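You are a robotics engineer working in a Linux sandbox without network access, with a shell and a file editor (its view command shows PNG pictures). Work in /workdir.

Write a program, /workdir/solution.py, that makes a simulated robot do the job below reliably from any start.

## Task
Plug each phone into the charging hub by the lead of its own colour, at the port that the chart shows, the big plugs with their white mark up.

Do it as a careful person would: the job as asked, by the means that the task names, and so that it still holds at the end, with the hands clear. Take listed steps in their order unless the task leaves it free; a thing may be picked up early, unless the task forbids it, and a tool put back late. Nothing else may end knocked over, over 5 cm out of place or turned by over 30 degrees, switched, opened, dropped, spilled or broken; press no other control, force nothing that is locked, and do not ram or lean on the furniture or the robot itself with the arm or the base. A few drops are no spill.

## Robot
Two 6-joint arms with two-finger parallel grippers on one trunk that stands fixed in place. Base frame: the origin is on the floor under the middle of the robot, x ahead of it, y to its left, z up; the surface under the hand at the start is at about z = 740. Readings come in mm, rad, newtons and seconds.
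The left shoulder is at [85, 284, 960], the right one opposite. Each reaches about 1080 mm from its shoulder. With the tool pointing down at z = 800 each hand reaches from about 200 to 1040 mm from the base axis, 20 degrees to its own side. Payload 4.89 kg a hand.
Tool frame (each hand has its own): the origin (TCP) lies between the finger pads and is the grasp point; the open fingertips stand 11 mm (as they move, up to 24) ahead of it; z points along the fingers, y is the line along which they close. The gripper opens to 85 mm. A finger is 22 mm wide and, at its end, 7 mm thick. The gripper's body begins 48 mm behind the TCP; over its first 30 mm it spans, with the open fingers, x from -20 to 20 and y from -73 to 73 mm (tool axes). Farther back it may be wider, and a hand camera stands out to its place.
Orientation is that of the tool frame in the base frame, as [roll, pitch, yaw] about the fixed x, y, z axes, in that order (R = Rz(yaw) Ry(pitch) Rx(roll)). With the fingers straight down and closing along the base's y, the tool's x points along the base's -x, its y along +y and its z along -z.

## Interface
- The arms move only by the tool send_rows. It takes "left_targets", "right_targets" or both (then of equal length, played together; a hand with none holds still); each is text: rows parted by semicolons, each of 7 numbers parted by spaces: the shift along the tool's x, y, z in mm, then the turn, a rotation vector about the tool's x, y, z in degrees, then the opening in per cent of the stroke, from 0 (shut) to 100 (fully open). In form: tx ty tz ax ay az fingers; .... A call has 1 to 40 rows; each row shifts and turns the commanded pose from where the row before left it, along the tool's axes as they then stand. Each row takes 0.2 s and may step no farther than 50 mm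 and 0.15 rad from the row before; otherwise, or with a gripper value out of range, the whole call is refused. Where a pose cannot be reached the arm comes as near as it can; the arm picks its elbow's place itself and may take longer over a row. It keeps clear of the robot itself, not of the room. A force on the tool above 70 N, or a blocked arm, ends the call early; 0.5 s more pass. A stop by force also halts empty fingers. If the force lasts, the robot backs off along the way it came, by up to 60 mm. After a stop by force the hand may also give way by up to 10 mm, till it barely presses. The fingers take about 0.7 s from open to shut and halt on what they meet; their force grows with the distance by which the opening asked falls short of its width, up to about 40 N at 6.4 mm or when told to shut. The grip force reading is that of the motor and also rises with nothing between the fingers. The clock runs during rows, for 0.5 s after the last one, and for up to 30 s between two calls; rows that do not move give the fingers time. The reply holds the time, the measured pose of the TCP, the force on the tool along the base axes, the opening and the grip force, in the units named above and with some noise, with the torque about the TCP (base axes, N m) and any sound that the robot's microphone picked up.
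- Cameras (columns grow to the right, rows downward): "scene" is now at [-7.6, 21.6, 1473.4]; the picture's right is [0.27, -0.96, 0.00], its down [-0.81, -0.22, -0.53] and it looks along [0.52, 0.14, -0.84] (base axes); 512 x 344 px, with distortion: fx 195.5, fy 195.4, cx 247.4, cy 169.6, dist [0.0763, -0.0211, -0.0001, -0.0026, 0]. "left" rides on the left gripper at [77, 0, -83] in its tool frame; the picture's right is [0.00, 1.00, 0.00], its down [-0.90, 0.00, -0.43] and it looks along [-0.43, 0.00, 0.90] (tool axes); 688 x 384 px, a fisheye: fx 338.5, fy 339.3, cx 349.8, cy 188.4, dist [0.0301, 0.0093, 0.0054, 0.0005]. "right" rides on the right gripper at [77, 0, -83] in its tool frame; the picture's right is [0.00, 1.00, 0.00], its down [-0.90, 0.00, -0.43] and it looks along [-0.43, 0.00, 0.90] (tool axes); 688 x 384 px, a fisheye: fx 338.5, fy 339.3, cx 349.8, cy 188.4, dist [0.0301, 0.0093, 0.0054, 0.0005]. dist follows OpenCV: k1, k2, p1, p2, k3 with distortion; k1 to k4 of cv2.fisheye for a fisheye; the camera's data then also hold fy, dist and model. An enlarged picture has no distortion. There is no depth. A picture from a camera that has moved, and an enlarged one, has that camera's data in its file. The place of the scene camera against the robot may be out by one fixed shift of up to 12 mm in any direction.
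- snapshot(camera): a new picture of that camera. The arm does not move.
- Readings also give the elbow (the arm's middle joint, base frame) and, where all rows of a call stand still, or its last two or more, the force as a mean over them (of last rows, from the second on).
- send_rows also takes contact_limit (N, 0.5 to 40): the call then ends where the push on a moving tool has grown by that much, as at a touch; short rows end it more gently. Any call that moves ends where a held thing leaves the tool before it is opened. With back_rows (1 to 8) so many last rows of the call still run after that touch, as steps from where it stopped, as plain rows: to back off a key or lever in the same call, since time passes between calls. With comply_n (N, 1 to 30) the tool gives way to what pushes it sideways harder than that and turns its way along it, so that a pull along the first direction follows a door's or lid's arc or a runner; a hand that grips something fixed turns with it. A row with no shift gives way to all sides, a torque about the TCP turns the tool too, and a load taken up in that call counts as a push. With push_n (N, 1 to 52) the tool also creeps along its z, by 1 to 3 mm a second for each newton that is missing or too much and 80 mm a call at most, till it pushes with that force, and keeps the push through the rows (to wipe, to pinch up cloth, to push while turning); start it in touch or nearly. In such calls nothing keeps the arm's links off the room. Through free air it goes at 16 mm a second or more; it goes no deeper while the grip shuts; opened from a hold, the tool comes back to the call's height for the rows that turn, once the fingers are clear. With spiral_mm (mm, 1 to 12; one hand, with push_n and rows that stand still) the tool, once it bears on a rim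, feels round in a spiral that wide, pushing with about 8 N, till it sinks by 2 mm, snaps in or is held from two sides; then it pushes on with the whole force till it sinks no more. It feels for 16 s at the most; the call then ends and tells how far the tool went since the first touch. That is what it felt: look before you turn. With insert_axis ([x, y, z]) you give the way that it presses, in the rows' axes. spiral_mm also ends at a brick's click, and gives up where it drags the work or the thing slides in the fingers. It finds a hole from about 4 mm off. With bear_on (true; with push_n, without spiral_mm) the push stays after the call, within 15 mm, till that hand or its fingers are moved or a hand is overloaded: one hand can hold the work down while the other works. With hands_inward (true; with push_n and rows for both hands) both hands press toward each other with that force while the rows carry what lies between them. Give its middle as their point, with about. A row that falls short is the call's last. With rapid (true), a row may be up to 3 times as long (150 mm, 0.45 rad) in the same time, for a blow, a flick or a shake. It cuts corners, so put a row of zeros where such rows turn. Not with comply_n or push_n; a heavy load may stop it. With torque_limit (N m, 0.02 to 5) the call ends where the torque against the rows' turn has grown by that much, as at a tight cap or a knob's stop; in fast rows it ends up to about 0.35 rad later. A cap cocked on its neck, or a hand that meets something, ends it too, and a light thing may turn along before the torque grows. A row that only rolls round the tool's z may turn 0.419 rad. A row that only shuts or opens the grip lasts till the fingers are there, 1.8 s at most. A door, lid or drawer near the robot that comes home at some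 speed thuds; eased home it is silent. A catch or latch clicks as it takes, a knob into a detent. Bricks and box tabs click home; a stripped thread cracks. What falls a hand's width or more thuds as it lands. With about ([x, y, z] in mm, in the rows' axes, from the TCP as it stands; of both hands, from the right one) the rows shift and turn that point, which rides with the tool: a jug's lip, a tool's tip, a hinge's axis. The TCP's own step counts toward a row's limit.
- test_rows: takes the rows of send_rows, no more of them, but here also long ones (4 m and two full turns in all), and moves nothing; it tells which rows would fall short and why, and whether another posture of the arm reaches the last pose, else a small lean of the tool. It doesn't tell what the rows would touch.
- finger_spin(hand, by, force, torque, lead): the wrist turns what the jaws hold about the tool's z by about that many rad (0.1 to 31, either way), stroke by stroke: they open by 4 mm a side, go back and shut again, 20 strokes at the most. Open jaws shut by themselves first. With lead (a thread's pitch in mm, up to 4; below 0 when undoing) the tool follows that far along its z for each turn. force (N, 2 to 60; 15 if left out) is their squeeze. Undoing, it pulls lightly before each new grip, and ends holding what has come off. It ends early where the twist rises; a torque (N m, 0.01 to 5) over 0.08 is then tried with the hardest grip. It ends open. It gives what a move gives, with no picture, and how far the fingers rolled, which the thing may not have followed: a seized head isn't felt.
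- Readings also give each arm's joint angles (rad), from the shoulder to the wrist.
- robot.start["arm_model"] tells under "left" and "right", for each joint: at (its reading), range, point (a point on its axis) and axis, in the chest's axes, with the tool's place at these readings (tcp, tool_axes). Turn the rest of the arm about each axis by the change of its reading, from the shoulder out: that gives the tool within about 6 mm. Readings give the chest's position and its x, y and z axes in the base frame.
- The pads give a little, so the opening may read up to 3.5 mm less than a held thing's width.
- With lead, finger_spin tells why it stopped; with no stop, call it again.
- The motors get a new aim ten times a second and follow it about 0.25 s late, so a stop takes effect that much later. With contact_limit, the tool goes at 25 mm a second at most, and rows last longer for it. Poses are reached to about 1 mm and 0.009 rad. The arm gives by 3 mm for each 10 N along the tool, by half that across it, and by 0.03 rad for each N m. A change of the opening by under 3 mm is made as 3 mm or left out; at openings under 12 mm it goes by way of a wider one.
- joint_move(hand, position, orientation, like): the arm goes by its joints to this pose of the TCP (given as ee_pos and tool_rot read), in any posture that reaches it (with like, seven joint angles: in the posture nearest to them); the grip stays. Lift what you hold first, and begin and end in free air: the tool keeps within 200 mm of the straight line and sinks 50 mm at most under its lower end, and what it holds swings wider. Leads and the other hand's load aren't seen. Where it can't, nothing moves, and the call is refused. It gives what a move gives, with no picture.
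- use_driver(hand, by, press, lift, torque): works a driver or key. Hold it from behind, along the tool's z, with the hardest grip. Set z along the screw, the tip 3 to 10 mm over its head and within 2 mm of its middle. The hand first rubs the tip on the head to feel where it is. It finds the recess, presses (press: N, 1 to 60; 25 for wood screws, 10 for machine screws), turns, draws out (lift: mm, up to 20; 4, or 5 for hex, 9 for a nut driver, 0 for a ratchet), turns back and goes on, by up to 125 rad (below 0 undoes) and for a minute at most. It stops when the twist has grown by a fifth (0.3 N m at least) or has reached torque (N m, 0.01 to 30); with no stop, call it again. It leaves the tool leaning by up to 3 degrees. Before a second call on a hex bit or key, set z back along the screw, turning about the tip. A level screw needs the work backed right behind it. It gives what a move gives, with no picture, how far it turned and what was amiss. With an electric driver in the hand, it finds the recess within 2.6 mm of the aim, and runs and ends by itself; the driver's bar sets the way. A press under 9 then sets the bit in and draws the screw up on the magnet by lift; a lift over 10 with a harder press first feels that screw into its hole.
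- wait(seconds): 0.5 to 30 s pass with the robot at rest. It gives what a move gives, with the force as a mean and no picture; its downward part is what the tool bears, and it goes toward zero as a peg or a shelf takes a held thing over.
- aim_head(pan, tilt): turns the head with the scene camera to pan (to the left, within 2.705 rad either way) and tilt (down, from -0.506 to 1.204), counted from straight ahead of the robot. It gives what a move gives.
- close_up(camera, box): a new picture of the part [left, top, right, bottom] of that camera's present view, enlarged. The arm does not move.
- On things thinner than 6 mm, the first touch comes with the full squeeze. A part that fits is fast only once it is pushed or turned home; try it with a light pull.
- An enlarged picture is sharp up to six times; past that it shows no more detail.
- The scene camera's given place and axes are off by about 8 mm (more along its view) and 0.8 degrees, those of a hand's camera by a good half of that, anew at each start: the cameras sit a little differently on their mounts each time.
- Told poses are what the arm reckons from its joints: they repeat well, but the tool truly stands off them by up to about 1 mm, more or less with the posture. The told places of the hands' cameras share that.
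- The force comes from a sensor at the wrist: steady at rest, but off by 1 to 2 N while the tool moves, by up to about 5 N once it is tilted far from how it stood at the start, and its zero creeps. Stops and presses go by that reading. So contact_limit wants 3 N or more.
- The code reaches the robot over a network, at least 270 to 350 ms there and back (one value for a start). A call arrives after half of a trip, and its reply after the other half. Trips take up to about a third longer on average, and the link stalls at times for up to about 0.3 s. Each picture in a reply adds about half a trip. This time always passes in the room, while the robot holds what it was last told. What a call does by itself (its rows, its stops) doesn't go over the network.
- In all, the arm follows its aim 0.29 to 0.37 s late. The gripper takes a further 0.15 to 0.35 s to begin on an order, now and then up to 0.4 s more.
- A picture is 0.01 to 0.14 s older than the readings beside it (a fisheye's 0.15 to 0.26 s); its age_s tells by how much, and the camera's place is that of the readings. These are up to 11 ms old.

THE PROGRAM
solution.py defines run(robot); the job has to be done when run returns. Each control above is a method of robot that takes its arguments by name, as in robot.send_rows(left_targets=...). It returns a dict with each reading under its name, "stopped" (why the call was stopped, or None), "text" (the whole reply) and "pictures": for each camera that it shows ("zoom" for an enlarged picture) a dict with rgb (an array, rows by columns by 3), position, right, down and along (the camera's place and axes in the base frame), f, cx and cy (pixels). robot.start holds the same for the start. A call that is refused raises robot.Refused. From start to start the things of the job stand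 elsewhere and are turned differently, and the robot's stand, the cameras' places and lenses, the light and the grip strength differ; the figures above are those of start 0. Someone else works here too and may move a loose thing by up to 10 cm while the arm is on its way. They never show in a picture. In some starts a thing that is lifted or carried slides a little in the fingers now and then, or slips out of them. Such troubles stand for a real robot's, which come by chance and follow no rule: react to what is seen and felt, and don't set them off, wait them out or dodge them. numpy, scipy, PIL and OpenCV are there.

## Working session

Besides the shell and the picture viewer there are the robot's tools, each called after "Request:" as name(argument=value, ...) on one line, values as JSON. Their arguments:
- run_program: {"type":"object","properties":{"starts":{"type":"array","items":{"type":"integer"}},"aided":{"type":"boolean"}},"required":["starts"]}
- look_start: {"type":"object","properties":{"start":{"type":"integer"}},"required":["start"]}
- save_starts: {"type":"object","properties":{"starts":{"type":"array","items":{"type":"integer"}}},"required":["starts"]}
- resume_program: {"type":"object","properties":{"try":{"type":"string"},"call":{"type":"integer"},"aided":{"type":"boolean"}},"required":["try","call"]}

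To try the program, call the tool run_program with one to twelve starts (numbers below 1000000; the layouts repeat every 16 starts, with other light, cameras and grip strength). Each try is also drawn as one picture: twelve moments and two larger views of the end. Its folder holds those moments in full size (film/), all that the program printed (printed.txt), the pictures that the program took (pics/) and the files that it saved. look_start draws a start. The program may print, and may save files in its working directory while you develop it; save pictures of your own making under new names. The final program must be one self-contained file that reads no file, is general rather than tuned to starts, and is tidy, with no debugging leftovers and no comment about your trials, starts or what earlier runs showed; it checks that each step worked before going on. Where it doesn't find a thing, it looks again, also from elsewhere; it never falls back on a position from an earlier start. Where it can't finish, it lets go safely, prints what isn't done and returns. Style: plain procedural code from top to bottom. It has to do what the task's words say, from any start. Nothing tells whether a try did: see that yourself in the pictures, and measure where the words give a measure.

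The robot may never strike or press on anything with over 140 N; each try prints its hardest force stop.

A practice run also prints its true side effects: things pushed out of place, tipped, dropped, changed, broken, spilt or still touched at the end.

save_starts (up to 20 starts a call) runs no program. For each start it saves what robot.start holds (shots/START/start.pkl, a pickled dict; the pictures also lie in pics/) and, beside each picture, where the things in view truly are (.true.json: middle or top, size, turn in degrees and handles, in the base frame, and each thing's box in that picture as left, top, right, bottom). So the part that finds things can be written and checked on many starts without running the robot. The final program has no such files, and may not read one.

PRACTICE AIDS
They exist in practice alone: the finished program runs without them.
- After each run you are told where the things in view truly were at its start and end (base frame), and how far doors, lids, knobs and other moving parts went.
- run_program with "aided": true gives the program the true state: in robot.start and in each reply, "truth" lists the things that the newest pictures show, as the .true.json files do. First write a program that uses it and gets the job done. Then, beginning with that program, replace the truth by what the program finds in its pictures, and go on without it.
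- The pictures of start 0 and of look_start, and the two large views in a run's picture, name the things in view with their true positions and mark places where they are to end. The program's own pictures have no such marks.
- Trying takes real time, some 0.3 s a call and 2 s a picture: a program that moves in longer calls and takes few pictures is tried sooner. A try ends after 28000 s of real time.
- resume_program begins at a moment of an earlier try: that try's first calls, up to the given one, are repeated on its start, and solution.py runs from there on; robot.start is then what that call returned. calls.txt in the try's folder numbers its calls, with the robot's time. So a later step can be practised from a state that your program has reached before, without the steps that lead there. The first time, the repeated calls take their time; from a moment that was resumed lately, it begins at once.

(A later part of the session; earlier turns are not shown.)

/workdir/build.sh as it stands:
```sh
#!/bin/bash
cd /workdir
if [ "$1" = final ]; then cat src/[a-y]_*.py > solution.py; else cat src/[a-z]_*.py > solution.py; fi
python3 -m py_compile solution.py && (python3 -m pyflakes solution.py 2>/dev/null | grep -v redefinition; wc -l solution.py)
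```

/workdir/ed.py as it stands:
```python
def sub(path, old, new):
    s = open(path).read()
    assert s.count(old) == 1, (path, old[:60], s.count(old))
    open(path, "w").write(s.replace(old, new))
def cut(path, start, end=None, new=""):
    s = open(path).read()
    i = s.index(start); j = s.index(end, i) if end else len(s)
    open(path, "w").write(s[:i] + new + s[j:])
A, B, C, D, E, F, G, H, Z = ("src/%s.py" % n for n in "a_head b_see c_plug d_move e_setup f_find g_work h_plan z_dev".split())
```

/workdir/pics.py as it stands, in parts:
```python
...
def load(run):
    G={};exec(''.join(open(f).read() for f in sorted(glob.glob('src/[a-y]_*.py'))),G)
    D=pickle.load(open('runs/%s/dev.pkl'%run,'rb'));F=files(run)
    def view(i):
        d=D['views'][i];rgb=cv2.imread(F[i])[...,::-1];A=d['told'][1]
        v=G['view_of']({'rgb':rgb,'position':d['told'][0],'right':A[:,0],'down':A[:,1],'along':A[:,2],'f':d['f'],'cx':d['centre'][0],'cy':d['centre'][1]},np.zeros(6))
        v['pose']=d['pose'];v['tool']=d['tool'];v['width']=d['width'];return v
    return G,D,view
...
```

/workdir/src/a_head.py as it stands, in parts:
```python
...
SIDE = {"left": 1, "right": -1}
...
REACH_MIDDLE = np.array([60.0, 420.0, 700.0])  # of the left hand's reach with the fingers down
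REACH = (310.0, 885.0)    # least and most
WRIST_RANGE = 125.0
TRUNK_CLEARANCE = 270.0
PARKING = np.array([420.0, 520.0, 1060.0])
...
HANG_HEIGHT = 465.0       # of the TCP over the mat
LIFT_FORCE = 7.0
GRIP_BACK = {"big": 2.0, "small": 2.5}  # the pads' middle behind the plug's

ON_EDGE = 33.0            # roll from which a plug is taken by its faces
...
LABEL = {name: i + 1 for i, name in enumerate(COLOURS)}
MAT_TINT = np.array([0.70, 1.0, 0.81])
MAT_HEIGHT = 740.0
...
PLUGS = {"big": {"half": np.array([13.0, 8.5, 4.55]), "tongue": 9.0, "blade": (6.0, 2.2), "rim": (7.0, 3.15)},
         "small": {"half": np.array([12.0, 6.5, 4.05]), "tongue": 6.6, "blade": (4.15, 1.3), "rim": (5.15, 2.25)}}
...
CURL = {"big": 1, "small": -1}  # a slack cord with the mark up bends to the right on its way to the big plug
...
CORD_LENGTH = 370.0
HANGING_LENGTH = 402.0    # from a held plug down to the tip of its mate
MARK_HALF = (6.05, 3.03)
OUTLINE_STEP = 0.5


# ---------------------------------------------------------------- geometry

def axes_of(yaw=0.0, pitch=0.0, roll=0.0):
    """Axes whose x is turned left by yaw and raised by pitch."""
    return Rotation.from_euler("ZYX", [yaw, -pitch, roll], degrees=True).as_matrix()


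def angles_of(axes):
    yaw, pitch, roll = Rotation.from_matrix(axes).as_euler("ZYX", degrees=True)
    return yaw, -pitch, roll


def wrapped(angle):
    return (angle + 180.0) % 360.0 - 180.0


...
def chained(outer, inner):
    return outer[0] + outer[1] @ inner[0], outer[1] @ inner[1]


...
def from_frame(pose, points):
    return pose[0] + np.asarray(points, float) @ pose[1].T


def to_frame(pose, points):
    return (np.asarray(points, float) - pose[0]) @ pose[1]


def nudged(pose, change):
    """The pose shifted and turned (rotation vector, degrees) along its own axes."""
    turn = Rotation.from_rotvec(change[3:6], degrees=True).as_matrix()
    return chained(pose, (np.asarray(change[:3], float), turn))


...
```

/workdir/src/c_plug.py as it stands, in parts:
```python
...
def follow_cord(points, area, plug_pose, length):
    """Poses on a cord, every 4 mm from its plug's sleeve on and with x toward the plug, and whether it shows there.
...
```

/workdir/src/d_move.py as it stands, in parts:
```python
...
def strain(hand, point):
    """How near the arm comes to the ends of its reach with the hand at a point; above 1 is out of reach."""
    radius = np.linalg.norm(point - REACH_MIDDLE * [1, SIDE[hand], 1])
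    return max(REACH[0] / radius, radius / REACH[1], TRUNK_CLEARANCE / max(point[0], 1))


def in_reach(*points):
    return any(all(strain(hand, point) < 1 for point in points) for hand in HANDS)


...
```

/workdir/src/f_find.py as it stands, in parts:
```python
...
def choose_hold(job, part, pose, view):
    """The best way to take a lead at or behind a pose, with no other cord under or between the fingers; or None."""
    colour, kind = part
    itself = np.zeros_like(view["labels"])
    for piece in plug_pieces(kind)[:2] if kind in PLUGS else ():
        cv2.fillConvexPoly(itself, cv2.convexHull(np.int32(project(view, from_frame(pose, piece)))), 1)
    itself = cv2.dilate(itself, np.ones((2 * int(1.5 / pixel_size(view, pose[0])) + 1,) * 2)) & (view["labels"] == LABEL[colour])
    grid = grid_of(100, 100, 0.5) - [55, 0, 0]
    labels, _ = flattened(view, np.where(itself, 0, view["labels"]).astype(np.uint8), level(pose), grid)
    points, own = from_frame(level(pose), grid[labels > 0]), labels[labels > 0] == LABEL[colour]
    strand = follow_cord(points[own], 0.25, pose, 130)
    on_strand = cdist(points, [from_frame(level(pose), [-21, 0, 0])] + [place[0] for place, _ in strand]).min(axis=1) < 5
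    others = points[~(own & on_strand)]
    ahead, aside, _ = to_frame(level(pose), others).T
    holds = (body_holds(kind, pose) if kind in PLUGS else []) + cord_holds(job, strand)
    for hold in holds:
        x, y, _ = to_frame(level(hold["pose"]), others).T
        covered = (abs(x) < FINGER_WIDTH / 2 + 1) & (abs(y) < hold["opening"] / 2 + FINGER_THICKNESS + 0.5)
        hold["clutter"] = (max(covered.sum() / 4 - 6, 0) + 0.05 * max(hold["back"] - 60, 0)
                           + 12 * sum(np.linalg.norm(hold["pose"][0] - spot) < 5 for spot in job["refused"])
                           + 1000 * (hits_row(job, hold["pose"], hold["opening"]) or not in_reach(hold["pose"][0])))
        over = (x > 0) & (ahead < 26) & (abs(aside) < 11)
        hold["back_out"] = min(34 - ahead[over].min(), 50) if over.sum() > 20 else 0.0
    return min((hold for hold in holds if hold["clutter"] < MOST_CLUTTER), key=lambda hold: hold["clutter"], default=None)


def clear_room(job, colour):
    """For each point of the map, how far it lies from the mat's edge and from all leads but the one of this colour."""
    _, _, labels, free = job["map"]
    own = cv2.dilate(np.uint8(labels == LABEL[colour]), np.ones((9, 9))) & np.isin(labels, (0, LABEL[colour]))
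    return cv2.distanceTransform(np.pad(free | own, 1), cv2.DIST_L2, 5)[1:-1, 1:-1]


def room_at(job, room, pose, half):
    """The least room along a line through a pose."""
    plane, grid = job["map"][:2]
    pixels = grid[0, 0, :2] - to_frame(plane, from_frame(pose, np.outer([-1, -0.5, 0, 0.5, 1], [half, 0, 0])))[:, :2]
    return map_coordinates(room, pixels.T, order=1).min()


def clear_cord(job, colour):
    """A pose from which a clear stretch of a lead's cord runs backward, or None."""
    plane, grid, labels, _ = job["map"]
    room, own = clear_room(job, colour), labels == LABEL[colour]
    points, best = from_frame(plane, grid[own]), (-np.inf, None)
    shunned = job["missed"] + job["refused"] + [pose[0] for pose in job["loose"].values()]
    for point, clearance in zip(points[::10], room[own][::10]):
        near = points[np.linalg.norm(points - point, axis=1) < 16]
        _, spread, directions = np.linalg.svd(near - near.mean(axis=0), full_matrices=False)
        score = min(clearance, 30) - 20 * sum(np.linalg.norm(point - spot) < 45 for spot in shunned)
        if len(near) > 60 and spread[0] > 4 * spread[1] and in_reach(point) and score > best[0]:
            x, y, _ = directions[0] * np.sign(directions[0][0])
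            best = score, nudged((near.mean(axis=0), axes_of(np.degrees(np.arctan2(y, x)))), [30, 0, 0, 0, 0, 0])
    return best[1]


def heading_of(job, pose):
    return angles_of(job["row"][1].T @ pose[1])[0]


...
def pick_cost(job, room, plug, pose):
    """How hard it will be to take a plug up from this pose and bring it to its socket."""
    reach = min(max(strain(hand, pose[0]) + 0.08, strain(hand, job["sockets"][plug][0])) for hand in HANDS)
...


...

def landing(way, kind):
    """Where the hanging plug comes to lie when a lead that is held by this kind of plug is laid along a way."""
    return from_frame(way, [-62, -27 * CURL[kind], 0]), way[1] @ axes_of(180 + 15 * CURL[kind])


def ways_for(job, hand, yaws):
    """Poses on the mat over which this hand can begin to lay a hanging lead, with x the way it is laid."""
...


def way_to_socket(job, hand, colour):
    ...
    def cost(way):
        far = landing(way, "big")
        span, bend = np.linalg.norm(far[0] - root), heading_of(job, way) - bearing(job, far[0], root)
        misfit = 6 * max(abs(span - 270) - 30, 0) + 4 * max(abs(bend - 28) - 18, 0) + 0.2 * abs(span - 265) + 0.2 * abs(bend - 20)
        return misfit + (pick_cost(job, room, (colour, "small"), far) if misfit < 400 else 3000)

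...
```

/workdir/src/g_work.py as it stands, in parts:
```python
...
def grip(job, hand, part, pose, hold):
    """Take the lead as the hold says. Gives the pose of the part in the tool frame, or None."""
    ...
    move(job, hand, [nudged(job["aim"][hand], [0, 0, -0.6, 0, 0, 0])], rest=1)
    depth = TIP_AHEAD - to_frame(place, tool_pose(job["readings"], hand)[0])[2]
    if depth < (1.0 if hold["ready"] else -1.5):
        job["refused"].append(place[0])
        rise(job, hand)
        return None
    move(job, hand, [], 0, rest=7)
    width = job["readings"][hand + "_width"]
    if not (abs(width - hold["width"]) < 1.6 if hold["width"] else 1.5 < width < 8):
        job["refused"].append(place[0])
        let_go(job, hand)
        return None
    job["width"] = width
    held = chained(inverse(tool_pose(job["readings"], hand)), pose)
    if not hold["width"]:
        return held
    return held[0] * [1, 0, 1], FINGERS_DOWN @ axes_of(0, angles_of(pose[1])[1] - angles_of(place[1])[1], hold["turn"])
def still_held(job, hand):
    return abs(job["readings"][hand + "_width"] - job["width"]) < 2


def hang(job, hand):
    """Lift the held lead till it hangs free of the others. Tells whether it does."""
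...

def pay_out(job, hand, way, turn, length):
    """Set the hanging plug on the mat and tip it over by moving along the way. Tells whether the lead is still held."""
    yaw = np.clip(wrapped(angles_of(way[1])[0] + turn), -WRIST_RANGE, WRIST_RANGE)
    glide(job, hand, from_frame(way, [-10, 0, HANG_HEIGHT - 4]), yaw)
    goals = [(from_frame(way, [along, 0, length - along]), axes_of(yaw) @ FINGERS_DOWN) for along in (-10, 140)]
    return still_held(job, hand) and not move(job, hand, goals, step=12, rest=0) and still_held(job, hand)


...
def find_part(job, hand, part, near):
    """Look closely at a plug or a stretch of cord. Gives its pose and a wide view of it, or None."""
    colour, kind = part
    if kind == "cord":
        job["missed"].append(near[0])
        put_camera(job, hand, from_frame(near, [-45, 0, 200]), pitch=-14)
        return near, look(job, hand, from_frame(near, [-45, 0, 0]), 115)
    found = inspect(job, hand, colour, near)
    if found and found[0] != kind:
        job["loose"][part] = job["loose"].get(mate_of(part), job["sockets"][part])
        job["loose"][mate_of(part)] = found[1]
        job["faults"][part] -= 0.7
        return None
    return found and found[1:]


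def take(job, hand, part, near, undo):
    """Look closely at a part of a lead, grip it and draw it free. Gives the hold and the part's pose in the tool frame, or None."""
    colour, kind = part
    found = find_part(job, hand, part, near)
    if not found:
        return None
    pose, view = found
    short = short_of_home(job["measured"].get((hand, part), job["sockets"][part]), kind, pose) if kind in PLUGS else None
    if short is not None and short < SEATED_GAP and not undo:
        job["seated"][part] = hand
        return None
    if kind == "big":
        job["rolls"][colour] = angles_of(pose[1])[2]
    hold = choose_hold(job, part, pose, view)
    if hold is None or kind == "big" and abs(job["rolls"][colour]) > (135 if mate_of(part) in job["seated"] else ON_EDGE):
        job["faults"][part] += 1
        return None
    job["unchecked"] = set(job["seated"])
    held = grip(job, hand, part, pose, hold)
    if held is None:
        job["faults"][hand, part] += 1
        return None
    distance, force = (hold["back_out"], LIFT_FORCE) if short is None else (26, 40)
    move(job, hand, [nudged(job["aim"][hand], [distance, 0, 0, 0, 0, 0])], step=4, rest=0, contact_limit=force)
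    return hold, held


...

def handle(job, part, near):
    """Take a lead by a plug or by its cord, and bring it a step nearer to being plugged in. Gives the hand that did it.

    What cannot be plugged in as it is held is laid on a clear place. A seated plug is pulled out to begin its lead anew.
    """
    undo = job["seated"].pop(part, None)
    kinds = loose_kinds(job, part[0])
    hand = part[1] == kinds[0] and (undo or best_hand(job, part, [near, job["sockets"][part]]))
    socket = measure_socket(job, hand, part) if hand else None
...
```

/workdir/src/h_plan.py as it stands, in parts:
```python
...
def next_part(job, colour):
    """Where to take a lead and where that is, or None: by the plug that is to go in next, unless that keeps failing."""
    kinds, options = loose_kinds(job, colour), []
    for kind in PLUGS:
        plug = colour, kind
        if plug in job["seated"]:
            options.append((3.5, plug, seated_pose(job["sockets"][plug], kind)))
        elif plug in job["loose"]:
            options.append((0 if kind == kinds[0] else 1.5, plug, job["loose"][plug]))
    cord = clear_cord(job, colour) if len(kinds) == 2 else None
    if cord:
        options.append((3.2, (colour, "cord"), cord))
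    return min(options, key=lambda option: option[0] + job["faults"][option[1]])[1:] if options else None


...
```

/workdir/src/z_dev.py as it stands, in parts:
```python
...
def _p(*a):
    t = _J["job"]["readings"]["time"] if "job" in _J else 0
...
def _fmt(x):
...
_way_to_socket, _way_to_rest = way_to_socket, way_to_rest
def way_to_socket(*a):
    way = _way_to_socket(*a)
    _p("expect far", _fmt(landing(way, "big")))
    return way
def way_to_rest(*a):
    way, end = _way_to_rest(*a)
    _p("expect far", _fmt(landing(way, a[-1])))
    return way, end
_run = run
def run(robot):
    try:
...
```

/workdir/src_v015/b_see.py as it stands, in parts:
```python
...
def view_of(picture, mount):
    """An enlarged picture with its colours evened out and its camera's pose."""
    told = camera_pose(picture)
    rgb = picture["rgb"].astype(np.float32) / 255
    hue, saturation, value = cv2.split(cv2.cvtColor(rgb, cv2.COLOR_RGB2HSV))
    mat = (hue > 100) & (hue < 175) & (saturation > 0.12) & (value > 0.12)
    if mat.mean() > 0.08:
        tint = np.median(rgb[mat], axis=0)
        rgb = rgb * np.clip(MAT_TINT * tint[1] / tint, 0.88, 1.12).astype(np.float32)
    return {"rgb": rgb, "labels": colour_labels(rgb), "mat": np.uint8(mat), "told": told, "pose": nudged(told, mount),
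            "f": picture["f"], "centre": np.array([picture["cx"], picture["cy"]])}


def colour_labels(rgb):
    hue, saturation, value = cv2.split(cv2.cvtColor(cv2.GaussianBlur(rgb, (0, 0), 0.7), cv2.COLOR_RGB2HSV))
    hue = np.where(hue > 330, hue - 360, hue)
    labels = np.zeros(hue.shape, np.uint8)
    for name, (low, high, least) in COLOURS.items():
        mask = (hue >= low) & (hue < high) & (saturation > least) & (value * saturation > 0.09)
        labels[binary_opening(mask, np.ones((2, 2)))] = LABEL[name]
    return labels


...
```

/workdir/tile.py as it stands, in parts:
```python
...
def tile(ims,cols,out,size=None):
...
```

```bash
cd /workdir && cp -r src src_v016 && cat > /tmp/e1.py <<'EOF'
from ed import *
sub(A, '''REACH = (310.0, 885.0)    # least and most''', '''REACH = (300.0, 885.0)    # least and most''')
sub(A, "TRUNK_CLEARANCE = 270.0", "TRUNK_CLEARANCE = 257.0")
sub(A, '''HANGING_LENGTH = 402.0    # from a held plug down to the tip of its mate
''', '''HANGING_LENGTH = 402.0    # from a held plug down to the tip of its mate
HANGING_BEHIND = 70.0     # the hanging cord behind the held plug
''')
sub(A, '''OUTLINE_STEP = 0.5
''', '''OUTLINE_STEP = 0.5

# How a lead is laid into a loop that has the mark up, by the part that is held. First the headings that the
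# way may have; then, seen along the way, x, y and heading of the held part, of the big plug and of the loop's far side.
LOOPS = {"big": ((75, 90, 105, 120, 135), (80, -185, -115), (80, -185, -115), (-62, -27, 0), (150, -90, 0)),
         "small": ((-75, -90, -105, -120), (10, 165, 150), (-62, 27, 165), (60, 0, 0), (130, 80, 0)),
         "cord to big": ((75, 90, 105), (330, 0, -90), (170, -50, 180), (170, 55, 0), (300, -50, 0)),
         "cord to small": ((-75, -90, -105), (330, 0, 90), (170, -50, 180), (170, 55, 0), (300, -50, 0))}
''')
sub(D, '''    return max(REACH[0] / radius, radius / REACH[1], TRUNK_CLEARANCE / max(point[0], 1))''',
'''    clearance = TRUNK_CLEARANCE + 0.5 * max(-SIDE[hand] * point[1] - 170, 0)
    return max(REACH[0] / radius, radius / REACH[1], clearance / max(point[0], 1))''')
cut(F, "def clear_cord(", "def heading_of(", '''def clear_cord(job, plug):
    """A pose on a plug's cord with a clear stretch behind it, near the middle of the cord; and its cost. Or None."""
    plane, grid, labels, _ = job["map"]
    room, points = clear_room(job, plug[0]), from_frame(plane, grid[labels == LABEL[plug[0]]])
    strand = follow_cord(points, 1.0, job["loose"][plug], 330)
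    places = [(abs(25 + 4 * i - CORD_LENGTH / 2) / 3 - min(room_at(job, room, pose, 10), 22)
               + 20 * sum(np.linalg.norm(pose[0] - spot) < 45 for spot in job["missed"]), nudged(pose, [30, 0, -2, 0, 0, 0]))
              for i, (pose, shows) in enumerate(strand) if shows and in_reach(pose[0]) and abs(heading_of(job, pose)) < 110]
    return min(places, key=lambda place: place[0], default=None)


''')
cut(F, "def way_to_rest(", None, '''def way_to_rest(job, hand, part):
    """The way along which to lay a lead into a loop that has the mark up, and the place for the held part."""
    room, (yaws, *loop), plans = clear_room(job, part[0]), LOOPS[part[1]], []
    loop = [(np.array([x, y, 0.0]), axes_of(yaw)) for x, y, yaw in loop]
    for way in ways_for(job, hand, yaws):
        end, big, *others = (chained(way, pose) for pose in loop)
        x, y, _ = to_frame(job["row"], [pose[0] for pose in (end, big, *others)]).T
        cost = 6 * np.maximum(abs(x + 185) - [65, 95, 95, 100], 0).sum() + 10 * np.maximum(abs(y + 35) - 370, 0).sum()
        cost += 4000 * max(strain(hand, end[0]) - 0.97, 0)
        plans.append((cost + (pick_cost(job, room, (part[0], "big"), big) if cost < 300 else 3000), way, end))
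    return min(plans, key=lambda plan: plan[0])[1:]
''')
sub(F, '''def landing(way, kind):
    """Where the hanging plug comes to lie when a lead that is held by this kind of plug is laid along a way."""
    return from_frame(way, [-62, -27 * CURL[kind], 0]), way[1] @ axes_of(180 + 15 * CURL[kind])
''', '''def landing(way):
    """Where the small plug comes to lie when a lead that hangs from its big plug is laid along a way."""
    return from_frame(way, [-62, -27, 0]), way[1] @ axes_of(195)
''')
sub(F, '''far = landing(way, "big")''', '''far = landing(way)''')
sub(F, '''if over.sum() > 20 else 0.0''', '''if kind in PLUGS and over.sum() > 20 else 0.0''')
sub(G, '''else 1.5 < width < 8):''', '''else 0.8 < width < 8):''')
sub(G, '''    return abs(job["readings"][hand + "_width"] - job["width"]) < 2''', '''    return abs(job["readings"][hand + "_width"] - job["width"]) < min(2, 0.6 * job["width"])''')
sub(G, '''def pay_out(job, hand, way, turn, length):
    """Set the hanging plug on the mat and tip it over by moving along the way. Tells whether the lead is still held."""
    yaw = np.clip(wrapped(angles_of(way[1])[0] + turn), -WRIST_RANGE, WRIST_RANGE)
''', '''def pay_out(job, hand, way, turn, length, behind):
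    """Set the hanging plug on the mat and tip it over by moving along the way. Tells whether the lead is still held.

    The hand is turned off the way by the turn. The plug hangs this length below it and this far behind it.
    """
    yaw = np.clip(wrapped(angles_of(way[1])[0] + turn), -WRIST_RANGE, WRIST_RANGE)
    way = way[0] + behind * (axes_of(yaw) - way[1])[:, 0], way[1]
''')
sub(G, '''    if kind == "cord":
        job["missed"]''', '''    if kind not in PLUGS:
        job["missed"]''')
sub(G, '''    held = grip(job, hand, part, pose, hold)''', '''    held = grip(job, hand, part, pose if kind in PLUGS else hold["pose"], hold)''')
cut(G, '''    colour, kind = part
    upside_down''', "def handle(", '''    colour, kind = part
    way, end = (way_to_socket(job, hand, colour), None) if to_socket else way_to_rest(job, hand, part)
    turn, length, behind = -hold["turn"], HANGING_LENGTH - max(hold["back"] - 25, 0), HANGING_BEHIND
    if kind not in PLUGS:
        turn, length, behind = angles_of(way[1].T @ end[1])[0], 330, 0
    elif kind == "small" and abs(wrapped(job["rolls"][colour] + hold["turn"])) > 100:
        turn, end = turn + 180, nudged(end, [0, 0, 37, TURN_OVER_LEAN, 0, 0])
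    if not hang(job, hand):
        return None
    job["rolls"][colour] = 0
    for name in LOOPS:
        job["faults"][colour, name] = 0
    return (way, end) if pay_out(job, hand, way, turn, length, behind) else None


''')
sub(A, '''LIFT_FORCE = 7.0
''', '''LIFT_FORCE = 7.0
TURN_OVER_LEAN = 50.0     # of the hand as it lets go of a plug that is to roll over
''')
cut(H, '''            options.append((0 if kind == kinds[0]''', "    return min(options", '''            options.append((0 if kind == kinds[0] else 1.5, plug, job["loose"][plug]))
            cord = len(kinds) == 2 and clear_cord(job, plug)
            if cord:
                options.append((3.4 + cord[0] / 100, (colour, "cord to " + kind), cord[1]))
''')
cut(Z, "def way_to_socket(*a)", "_run = run", '''def way_to_socket(*a):
    way = _way_to_socket(*a)
    _p("expect far", _fmt(landing(way)))
    return way
def way_to_rest(*a):
    way, end = _way_to_rest(*a)
    x, y, yaw = LOOPS[a[-1][1]][2]
    _p("expect far", _fmt(nudged(way, [x, y, 0, 0, 0, yaw])), "end", _fmt(end))
    return way, end
''')
EOF
python3 /tmp/e1.py 2>&1 || (cp /tmp/e1.py ./e1.py && python3 e1.py; rm e1.py); ./build.sh; cat col2.py; ls -la v/a.png
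```

```text
1515 solution.py
import pickle,cv2,numpy as np,glob,json
exec(''.join(open(f).read() for f in sorted(glob.glob('src/[a-y]_*.py'))))
from tile import tile
S={c:[] for c in COLOURS}; mats=[]; crops=[]
for d in sorted(glob.glob('shots/*'),key=lambda d:int(d[6:])):
    s=pickle.load(open(d+'/start.pkl','rb'))
    for cam in HANDS:
        v=view_of(s['pictures'][cam],np.zeros(6)); raw=s['pictures'][cam]['rgb']/255
        m=np.median(raw[v['mat']>0],0); mats.append((d[6:]+cam[0],m[1],m[0]/m[1],m[2]/m[1],v['mat'].mean()))
        H,Sa,V=cv2.split(cv2.cvtColor(cv2.GaussianBlur(v['rgb'],(0,0),.7),cv2.COLOR_RGB2HSV));H=np.where(H>330,H-360,H)
        for t in json.load(open(d+'/pics/000_%s.true.json'%cam))['things']:
            w=t['name'].split()
            if w[0]!='small' or 'box' not in t: continue
            l,tp,r,b=t['box']
            if l<5 or tp<5 or r>683 or b>379: continue
            x,y=(l+r)//2,(tp+b)//2
            sl=np.s_[y-8:y+9,x-8:x+9]
            ch=(Sa*V)[sl]; k=ch>np.percentile(ch,60)
            S[w[1]].append((d[6:]+cam[0],np.median(H[sl][k]),np.median(Sa[sl][k]),np.median(V[sl][k])))
np.set_printoptions(precision=2,suppress=True,linewidth=170)
print('mat',np.percentile([m[1:] for m in mats],[0,5,50,95,100],axis=0).T)
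for c,r in S.items():
    a=np.array([x[1:] for x in r]); print(c,len(r),COLOURS[c]); print(np.percentile(a,[0,3,10,50,90,97,100],axis=0).T, [r[i][0] for i in (a[:,0].argmin(),a[:,0].argmax(),a[:,1].argmin())])
o=sorted(mats,key=lambda m:m[1]);print([(m[0],round(m[1],2)) for m in o[:6]+o[-6:]])
ims=[]
for m in o[:3]+o[-3:]+sorted(mats,key=lambda m:m[2]/m[3])[:3]+sorted(mats,key=lambda m:m[2]/m[3])[-3:]:
    i=cv2.imread('shots/%s/pics/000_%s.png'%(m[0][:-1],{'l':'left','r':'right'}[m[0][-1]]));cv2.putText(i,m[0],(5,30),0,1,(0,255,255),2);ims.append(i)
tile(ims,3,'v/a.png',600)
-rw-r--r-- 1 agent agent 3296351 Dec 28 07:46 v/a.png
```

View /workdir/v/a.png

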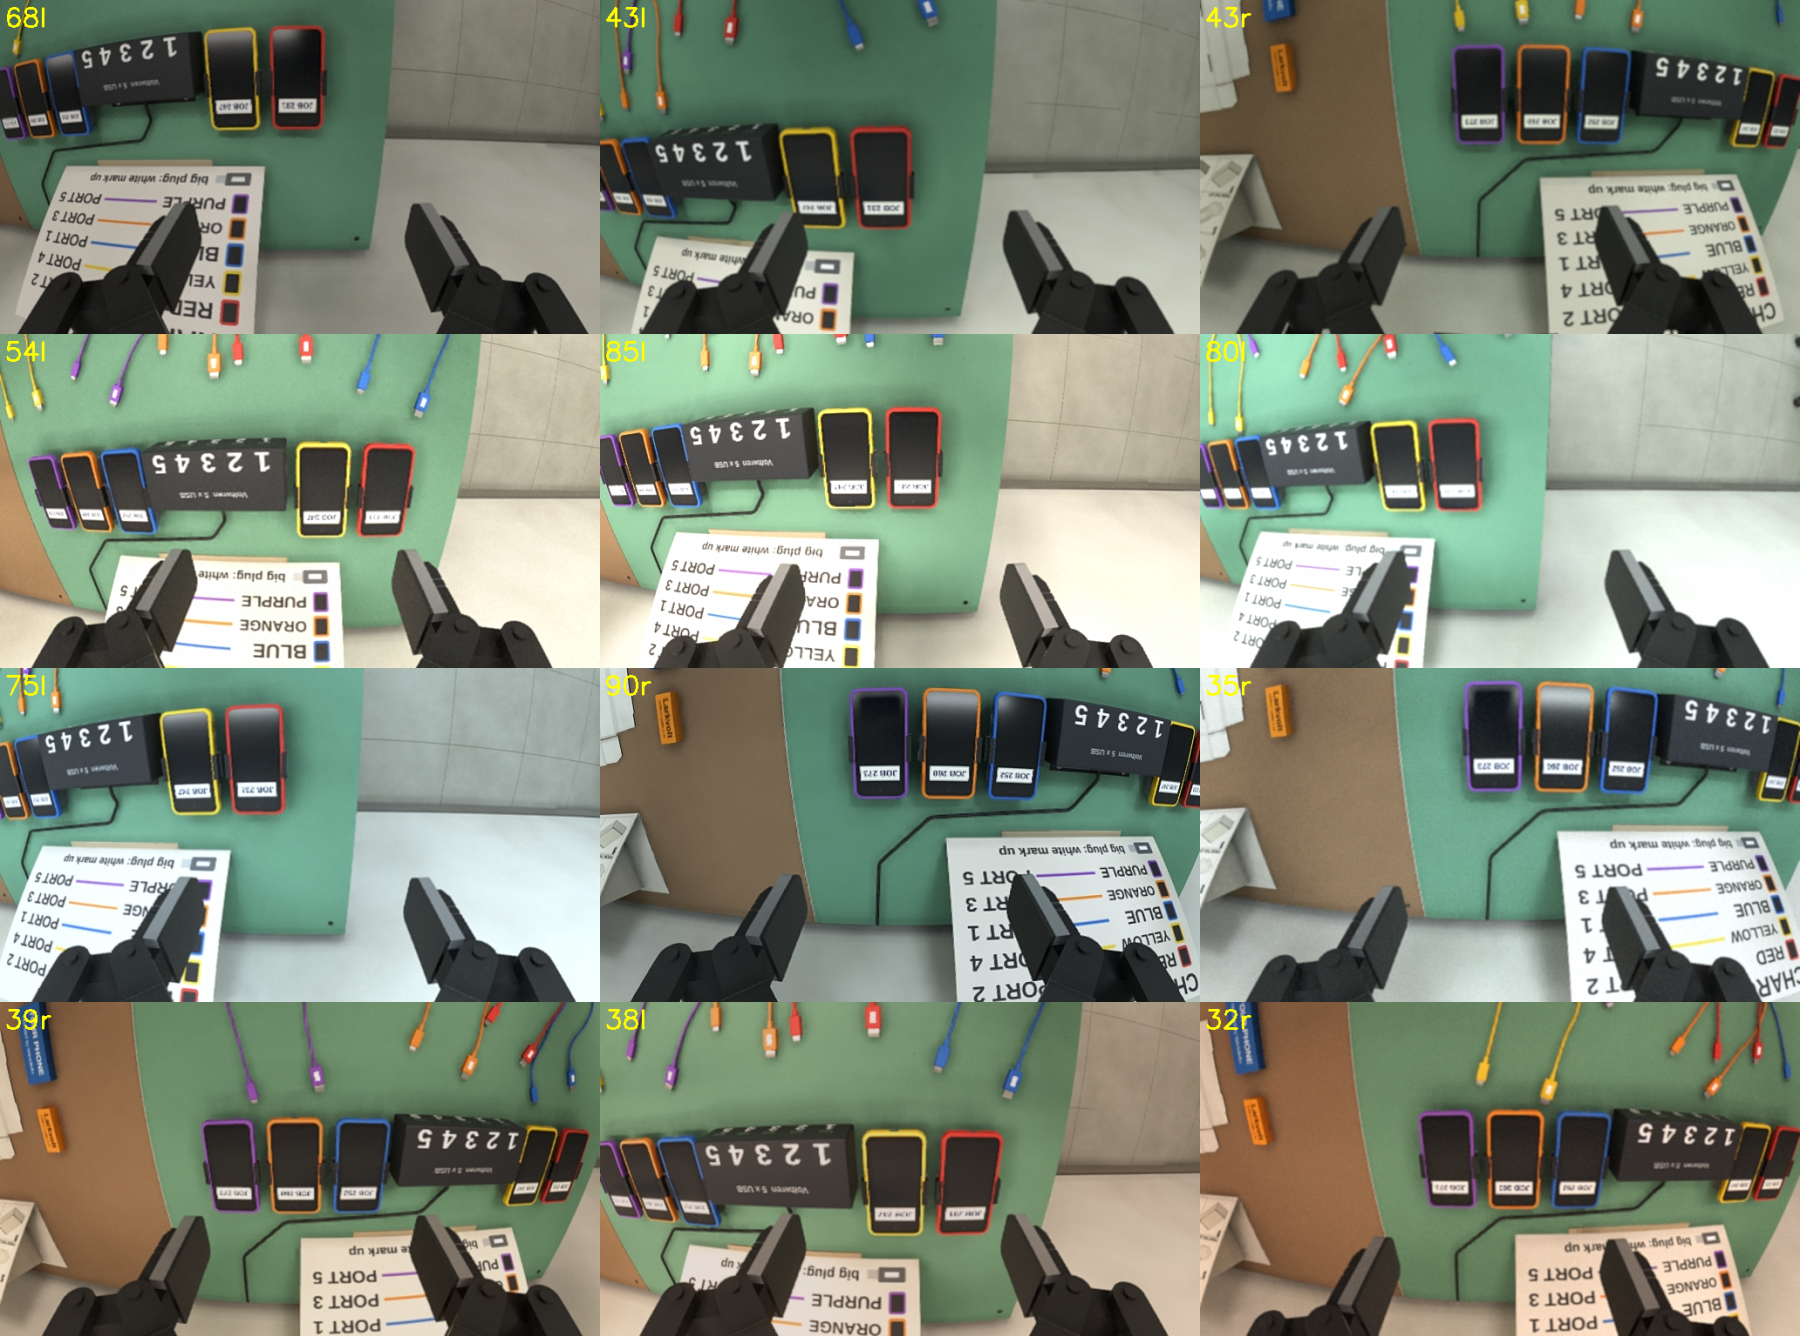

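```bash
cd /workdir && cat > col3.py <<'EOF'
import pickle,cv2,numpy as np,glob,json
exec(''.join(open(f).read() for f in sorted(glob.glob('src/[a-y]_*.py'))))
from tile import tile
PAL=np.array([[40, 40, 40], [0, 0, 255], [0, 140, 255], [0, 255, 255], [255, 80, 0], [255, 0, 160]], np.uint8)
ims=[]
for n,cam in (('85','left'),('85','right'),('80','left'),('80','right'),('54','left'),('41','right'),('32','right'),('68','left')):
    s=pickle.load(open('shots/%s/start.pkl'%n,'rb'))
    p=s['pictures'][cam]; v=view_of(p,np.zeros(6))
    raw=p['rgb']
    print(n,cam,'mat',np.median(raw[v['mat']>0],0))
    for t in json.load(open('shots/%s/pics/000_%s.true.json'%(n,cam)))['things']:
        w=t['name'].split()
        if w[0] not in('small','big') or 'box' not in t or w[1] not in('orange','yellow'): continue
        l,tp,r,b=t['box']
        if l<2 or tp<0 or r>686 or b>379: continue
        x,y=(l+r)//2,(tp+b)//2
        if y<8 or x<8: continue
        sl=np.s_[y-8:y+9,x-8:x+9]
        q=raw[sl].reshape(-1,3).astype(int); ch=q[:,0]-q[:,2]; k=ch>np.percentile(ch,70)
        print('   ',t['name'],np.median(q[k],0))
    a=np.hstack([raw[:190,:,::-1],PAL[v['labels']][:190]]); ims.append(np.ascontiguousarray(a))
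cv2.imwrite('v/a.png',np.vstack(ims))
EOF
python3 col3.py
```

```text
85 left mat [140. 187. 149.]
    big orange plug [254. 204. 124.]
    small orange plug [255.  199.5 109.5]
85 right mat [125. 170. 135.]
    big orange plug [248. 176.  93.]
    small orange plug [254. 179.  94.]
80 left mat [132. 194. 161.]
    big yellow plug [253. 244. 109.]
    small yellow plug [248. 253. 106.]
    big orange plug [249. 183.  84.]
    small orange plug [255. 203. 102.]
80 right mat [120. 167. 137.]
    big yellow plug [247. 235. 108.]
    small yellow plug [252. 231.  90.]
    big orange plug [232.  145.5  64. ]
    small orange plug [244. 165.  83.]
54 left mat [137. 182. 143.]
    big yellow plug [249.5 228.5  88.5]
    small yellow plug [252. 229.  93.]
    big orange plug [255. 190. 105.]
41 right mat [133. 180. 147.]
    big orange plug [249. 172.  84.]
    small orange plug [255. 180.  86.]
32 right mat [103. 131.  96.]
    big yellow plug [237. 178.  45.]
    small yellow plug [249. 189.  49.]
    big orange plug [228. 118.  43.]
    small orange plug [248. 129.  44.]
68 left mat [ 74. 106.  84.]
    big yellow plug [166. 141.  43.]
```

View /workdir/v/a.png

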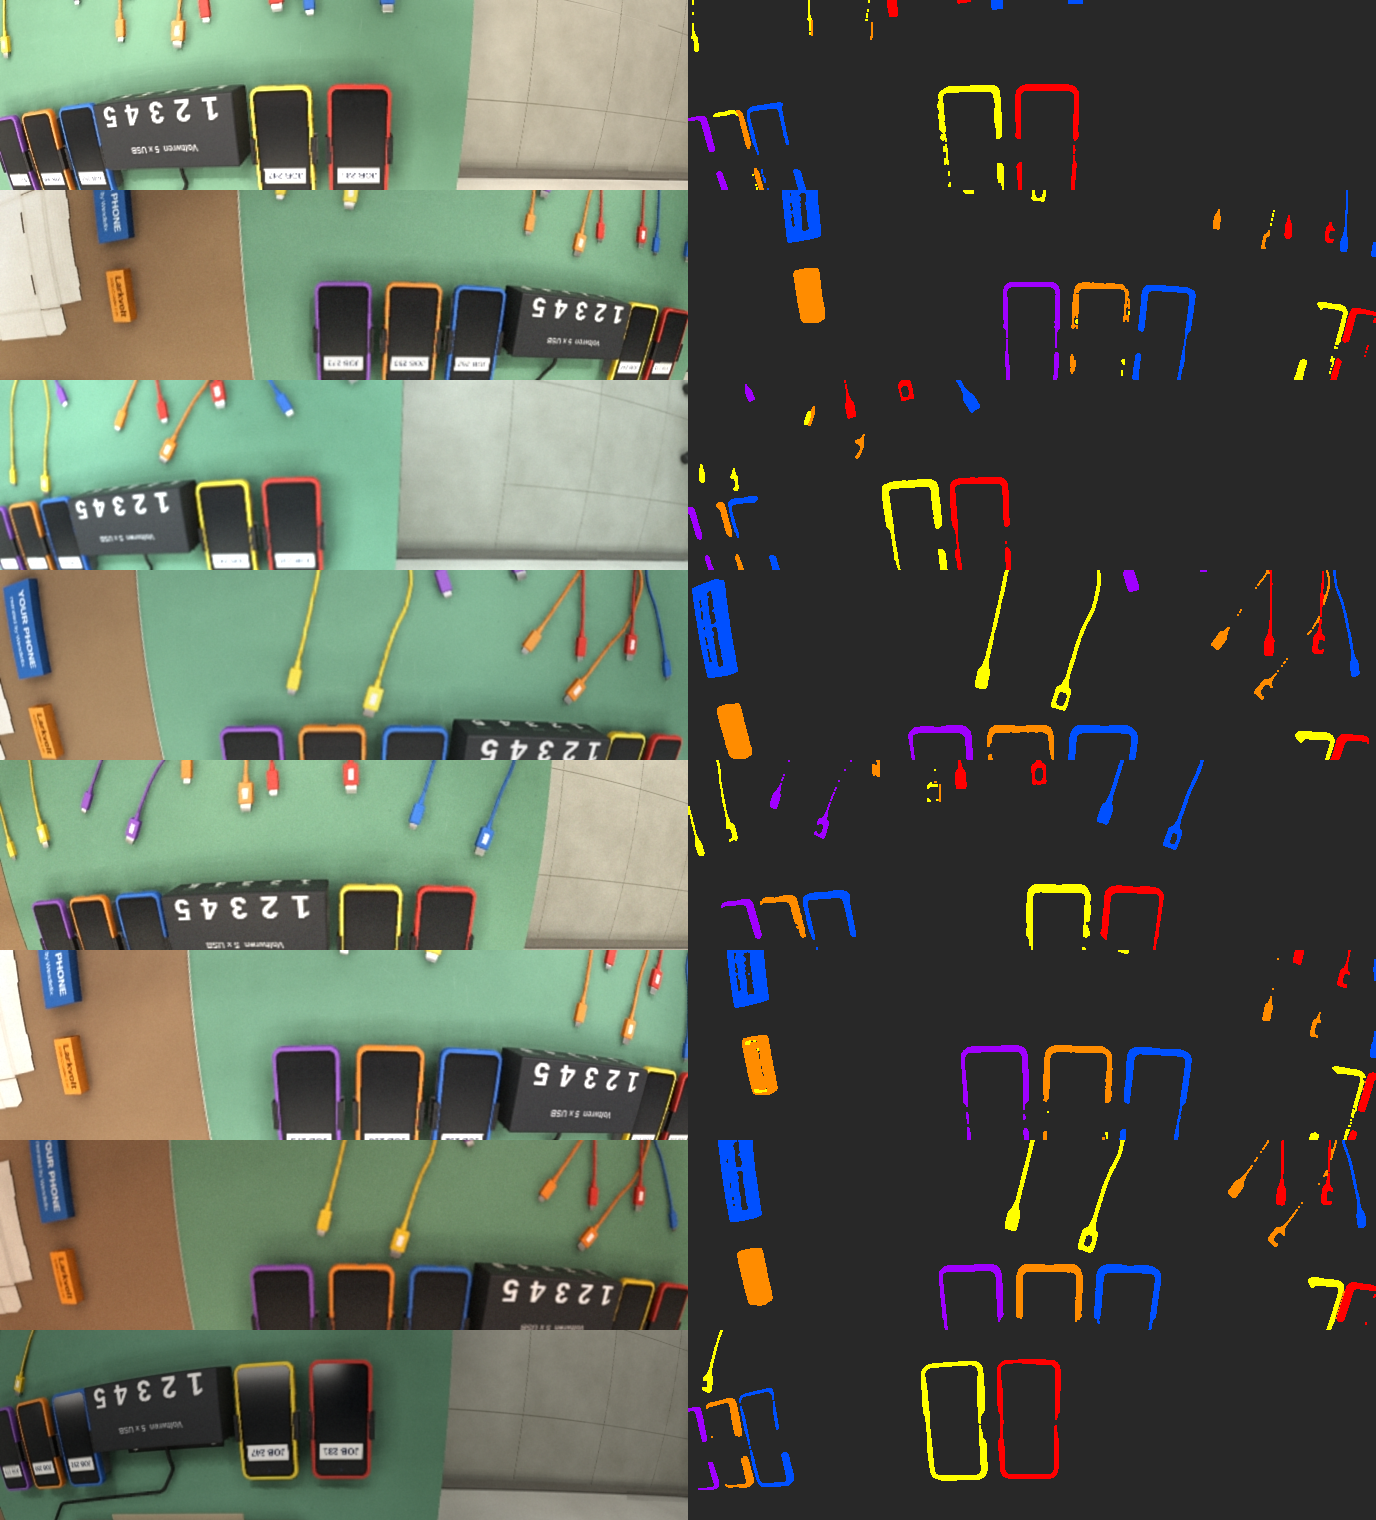

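```bash
cd /workdir && cat > e1.py <<'EOF'
from ed import *
sub(B, '''    rgb = picture["rgb"].astype(np.float32) / 255
''', '''    rgb = picture["rgb"].astype(np.float32) / 255
    rgb += np.maximum(rgb - HIGHLIGHT, 0)
''')
sub(B, '''    labels = np.zeros(hue.shape, np.uint8)
''', '''    paling = np.interp(value, [0.8, 1.05], [1.0, 0.7])
    labels = np.zeros(hue.shape, np.uint8)
''')
sub(B, '''(saturation > least) & (value''', '''(saturation > least * paling) & (value''')
sub(A, '''MAT_TINT =''', '''HIGHLIGHT = 0.88          # the cameras squeeze what is brighter than this
MAT_TINT =''')
EOF
python3 e1.py; python3 col3.py >/dev/null; cp v/a.png v/b.png; cat pics.py; ls runs | tr '\n' ' '; ls runs/017_start30 runs/017_start30/pics | head -60
```

```text
import sys,glob,cv2,pickle,numpy as np
from tile import tile
def files(run): return sorted(glob.glob('runs/%s/pics/*_zoom.png'%run),key=lambda f:int(f.split('/')[-1].split('_')[0]))
def load(run):
    G={};exec(''.join(open(f).read() for f in sorted(glob.glob('src/[a-y]_*.py'))),G)
    D=pickle.load(open('runs/%s/dev.pkl'%run,'rb'));F=files(run)
    def view(i):
        d=D['views'][i];rgb=cv2.imread(F[i])[...,::-1];A=d['told'][1]
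        v=G['view_of']({'rgb':rgb,'position':d['told'][0],'right':A[:,0],'down':A[:,1],'along':A[:,2],'f':d['f'],'cx':d['centre'][0],'cy':d['centre'][1]},np.zeros(6))
        v['pose']=d['pose'];v['tool']=d['tool'];v['width']=d['width'];return v
    return G,D,view
if __name__=='__main__':
    run=sys.argv[1];F=files(run);ims=[]
    for a in sys.argv[4:]:
        i=cv2.imread(F[int(a)]);cv2.putText(i,a,(5,30),0,1.1,(0,255,255),2);ims.append(i)
    tile(ims,int(sys.argv[2]),'v/a.png',int(sys.argv[3]))
002_start0 003_start0 004_start0 005_start0 006_start1 006_start2 006_start3 006_start6 006_start7 006_start9 007_start1 007_start3 007_start6 007_start9 008_start1 009_start1 009_start4 010_start0 010_start10 010_start11 010_start12 010_start13 010_start2 010_start3 010_start5 010_start6 010_start7 010_start8 010_start9 011_start3 012_start3 013_start0 013_start12 013_start14 013_start15 013_start2 013_start9 014_start0 014_start12 014_start2 015_start0 015_start10 015_start12 015_start13 015_start14 015_start15 015_start2 015_start3 015_start5 015_start7 015_start8 015_start9 016_start17 016_start19 016_start20 016_start21 016_start22 016_start23 016_start25 016_start27 017_start17 017_start22 017_start24 017_start29 017_start30 017_start31 018_start30 runs/017_start30:
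calls.txt
dev.pkl
dev.txt
film
film.png
map_00.png
pics
printed.txt
solution.py
state_00.pkl

runs/017_start30/pics:
000_left.json
000_left.png
000_right.json
000_right.png
000_scene.json
000_scene.png
005_zoom.json
005_zoom.png
008_zoom.json
008_zoom.png
010_zoom.json
010_zoom.png
013_zoom.json
013_zoom.png
015_zoom.json
015_zoom.png
018_zoom.json
018_zoom.png
020_zoom.json
020_zoom.png
024_zoom.json
024_zoom.png
027_zoom.json
027_zoom.png
029_zoom.json
029_zoom.png
032_zoom.json
032_zoom.png
034_zoom.json
034_zoom.png
037_zoom.json
037_zoom.png
039_zoom.json
039_zoom.png
043_zoom.json
043_zoom.png
047_zoom.json
047_zoom.png
049_zoom.json
049_zoom.png
052_zoom.json
052_zoom.png
054_zoom.json
054_zoom.png
056_zoom.json
056_zoom.png
059_zoom.json
```

View /workdir/v/b.png

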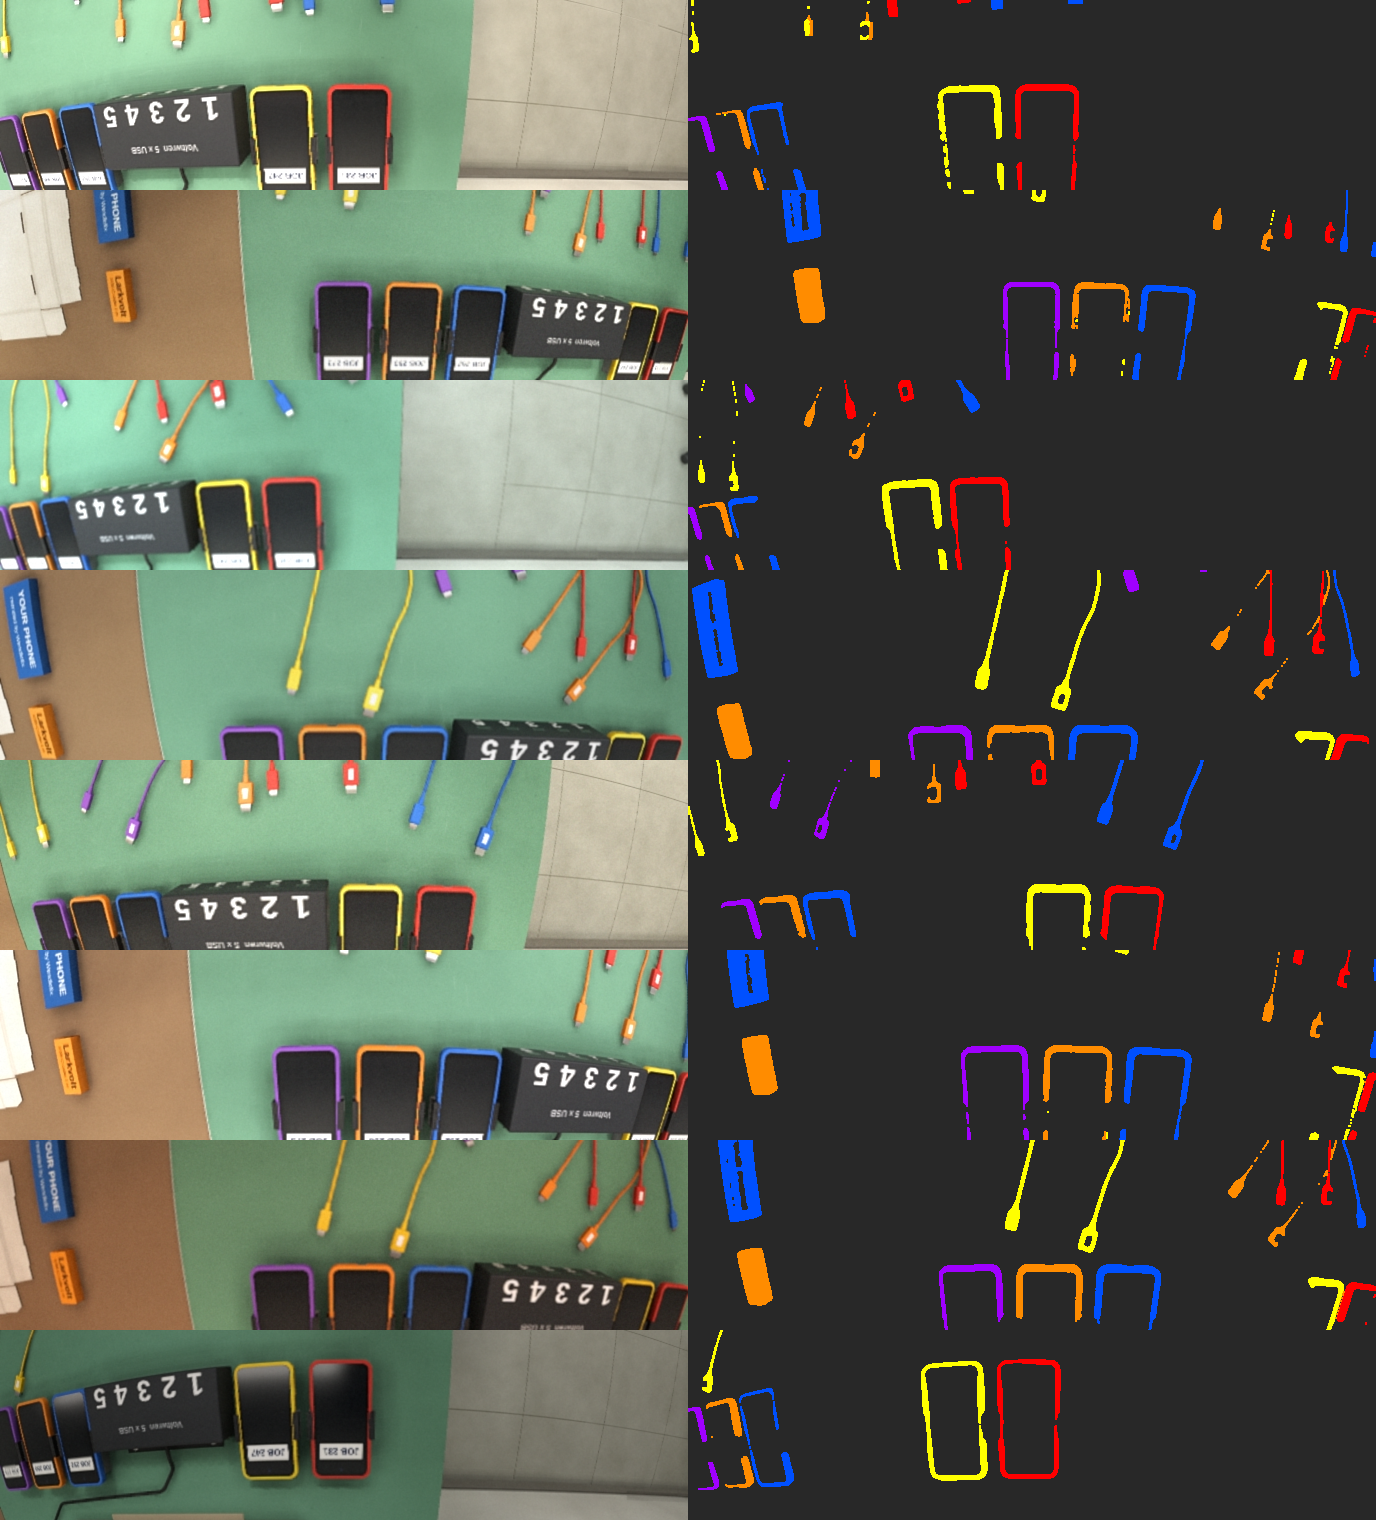

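```bash
cd /workdir && cat > t13.py <<'EOF'
import pics,cv2,numpy as np,glob,pickle,sys
from tile import tile
PAL=np.array([[40, 40, 40], [0, 0, 255], [0, 140, 255], [0, 255, 255], [255, 80, 0], [255, 0, 160]], np.uint8)
G,D,view=pics.load('017_start30')
idx=[i for i,v in enumerate(D['views']) if v['cam']=='scene']
print(idx)
ims=[]
for i in idx[1:4]:
    v=view(i); ims+= [np.uint8(np.clip(v['rgb'][...,::-1]/1.12,0,1)*255),PAL[v['labels']]]
tile(ims,2,'v/a.png',700)
EOF
python3 t13.py
```

```text
[0, 15, 16, 17, 18, 19]
```

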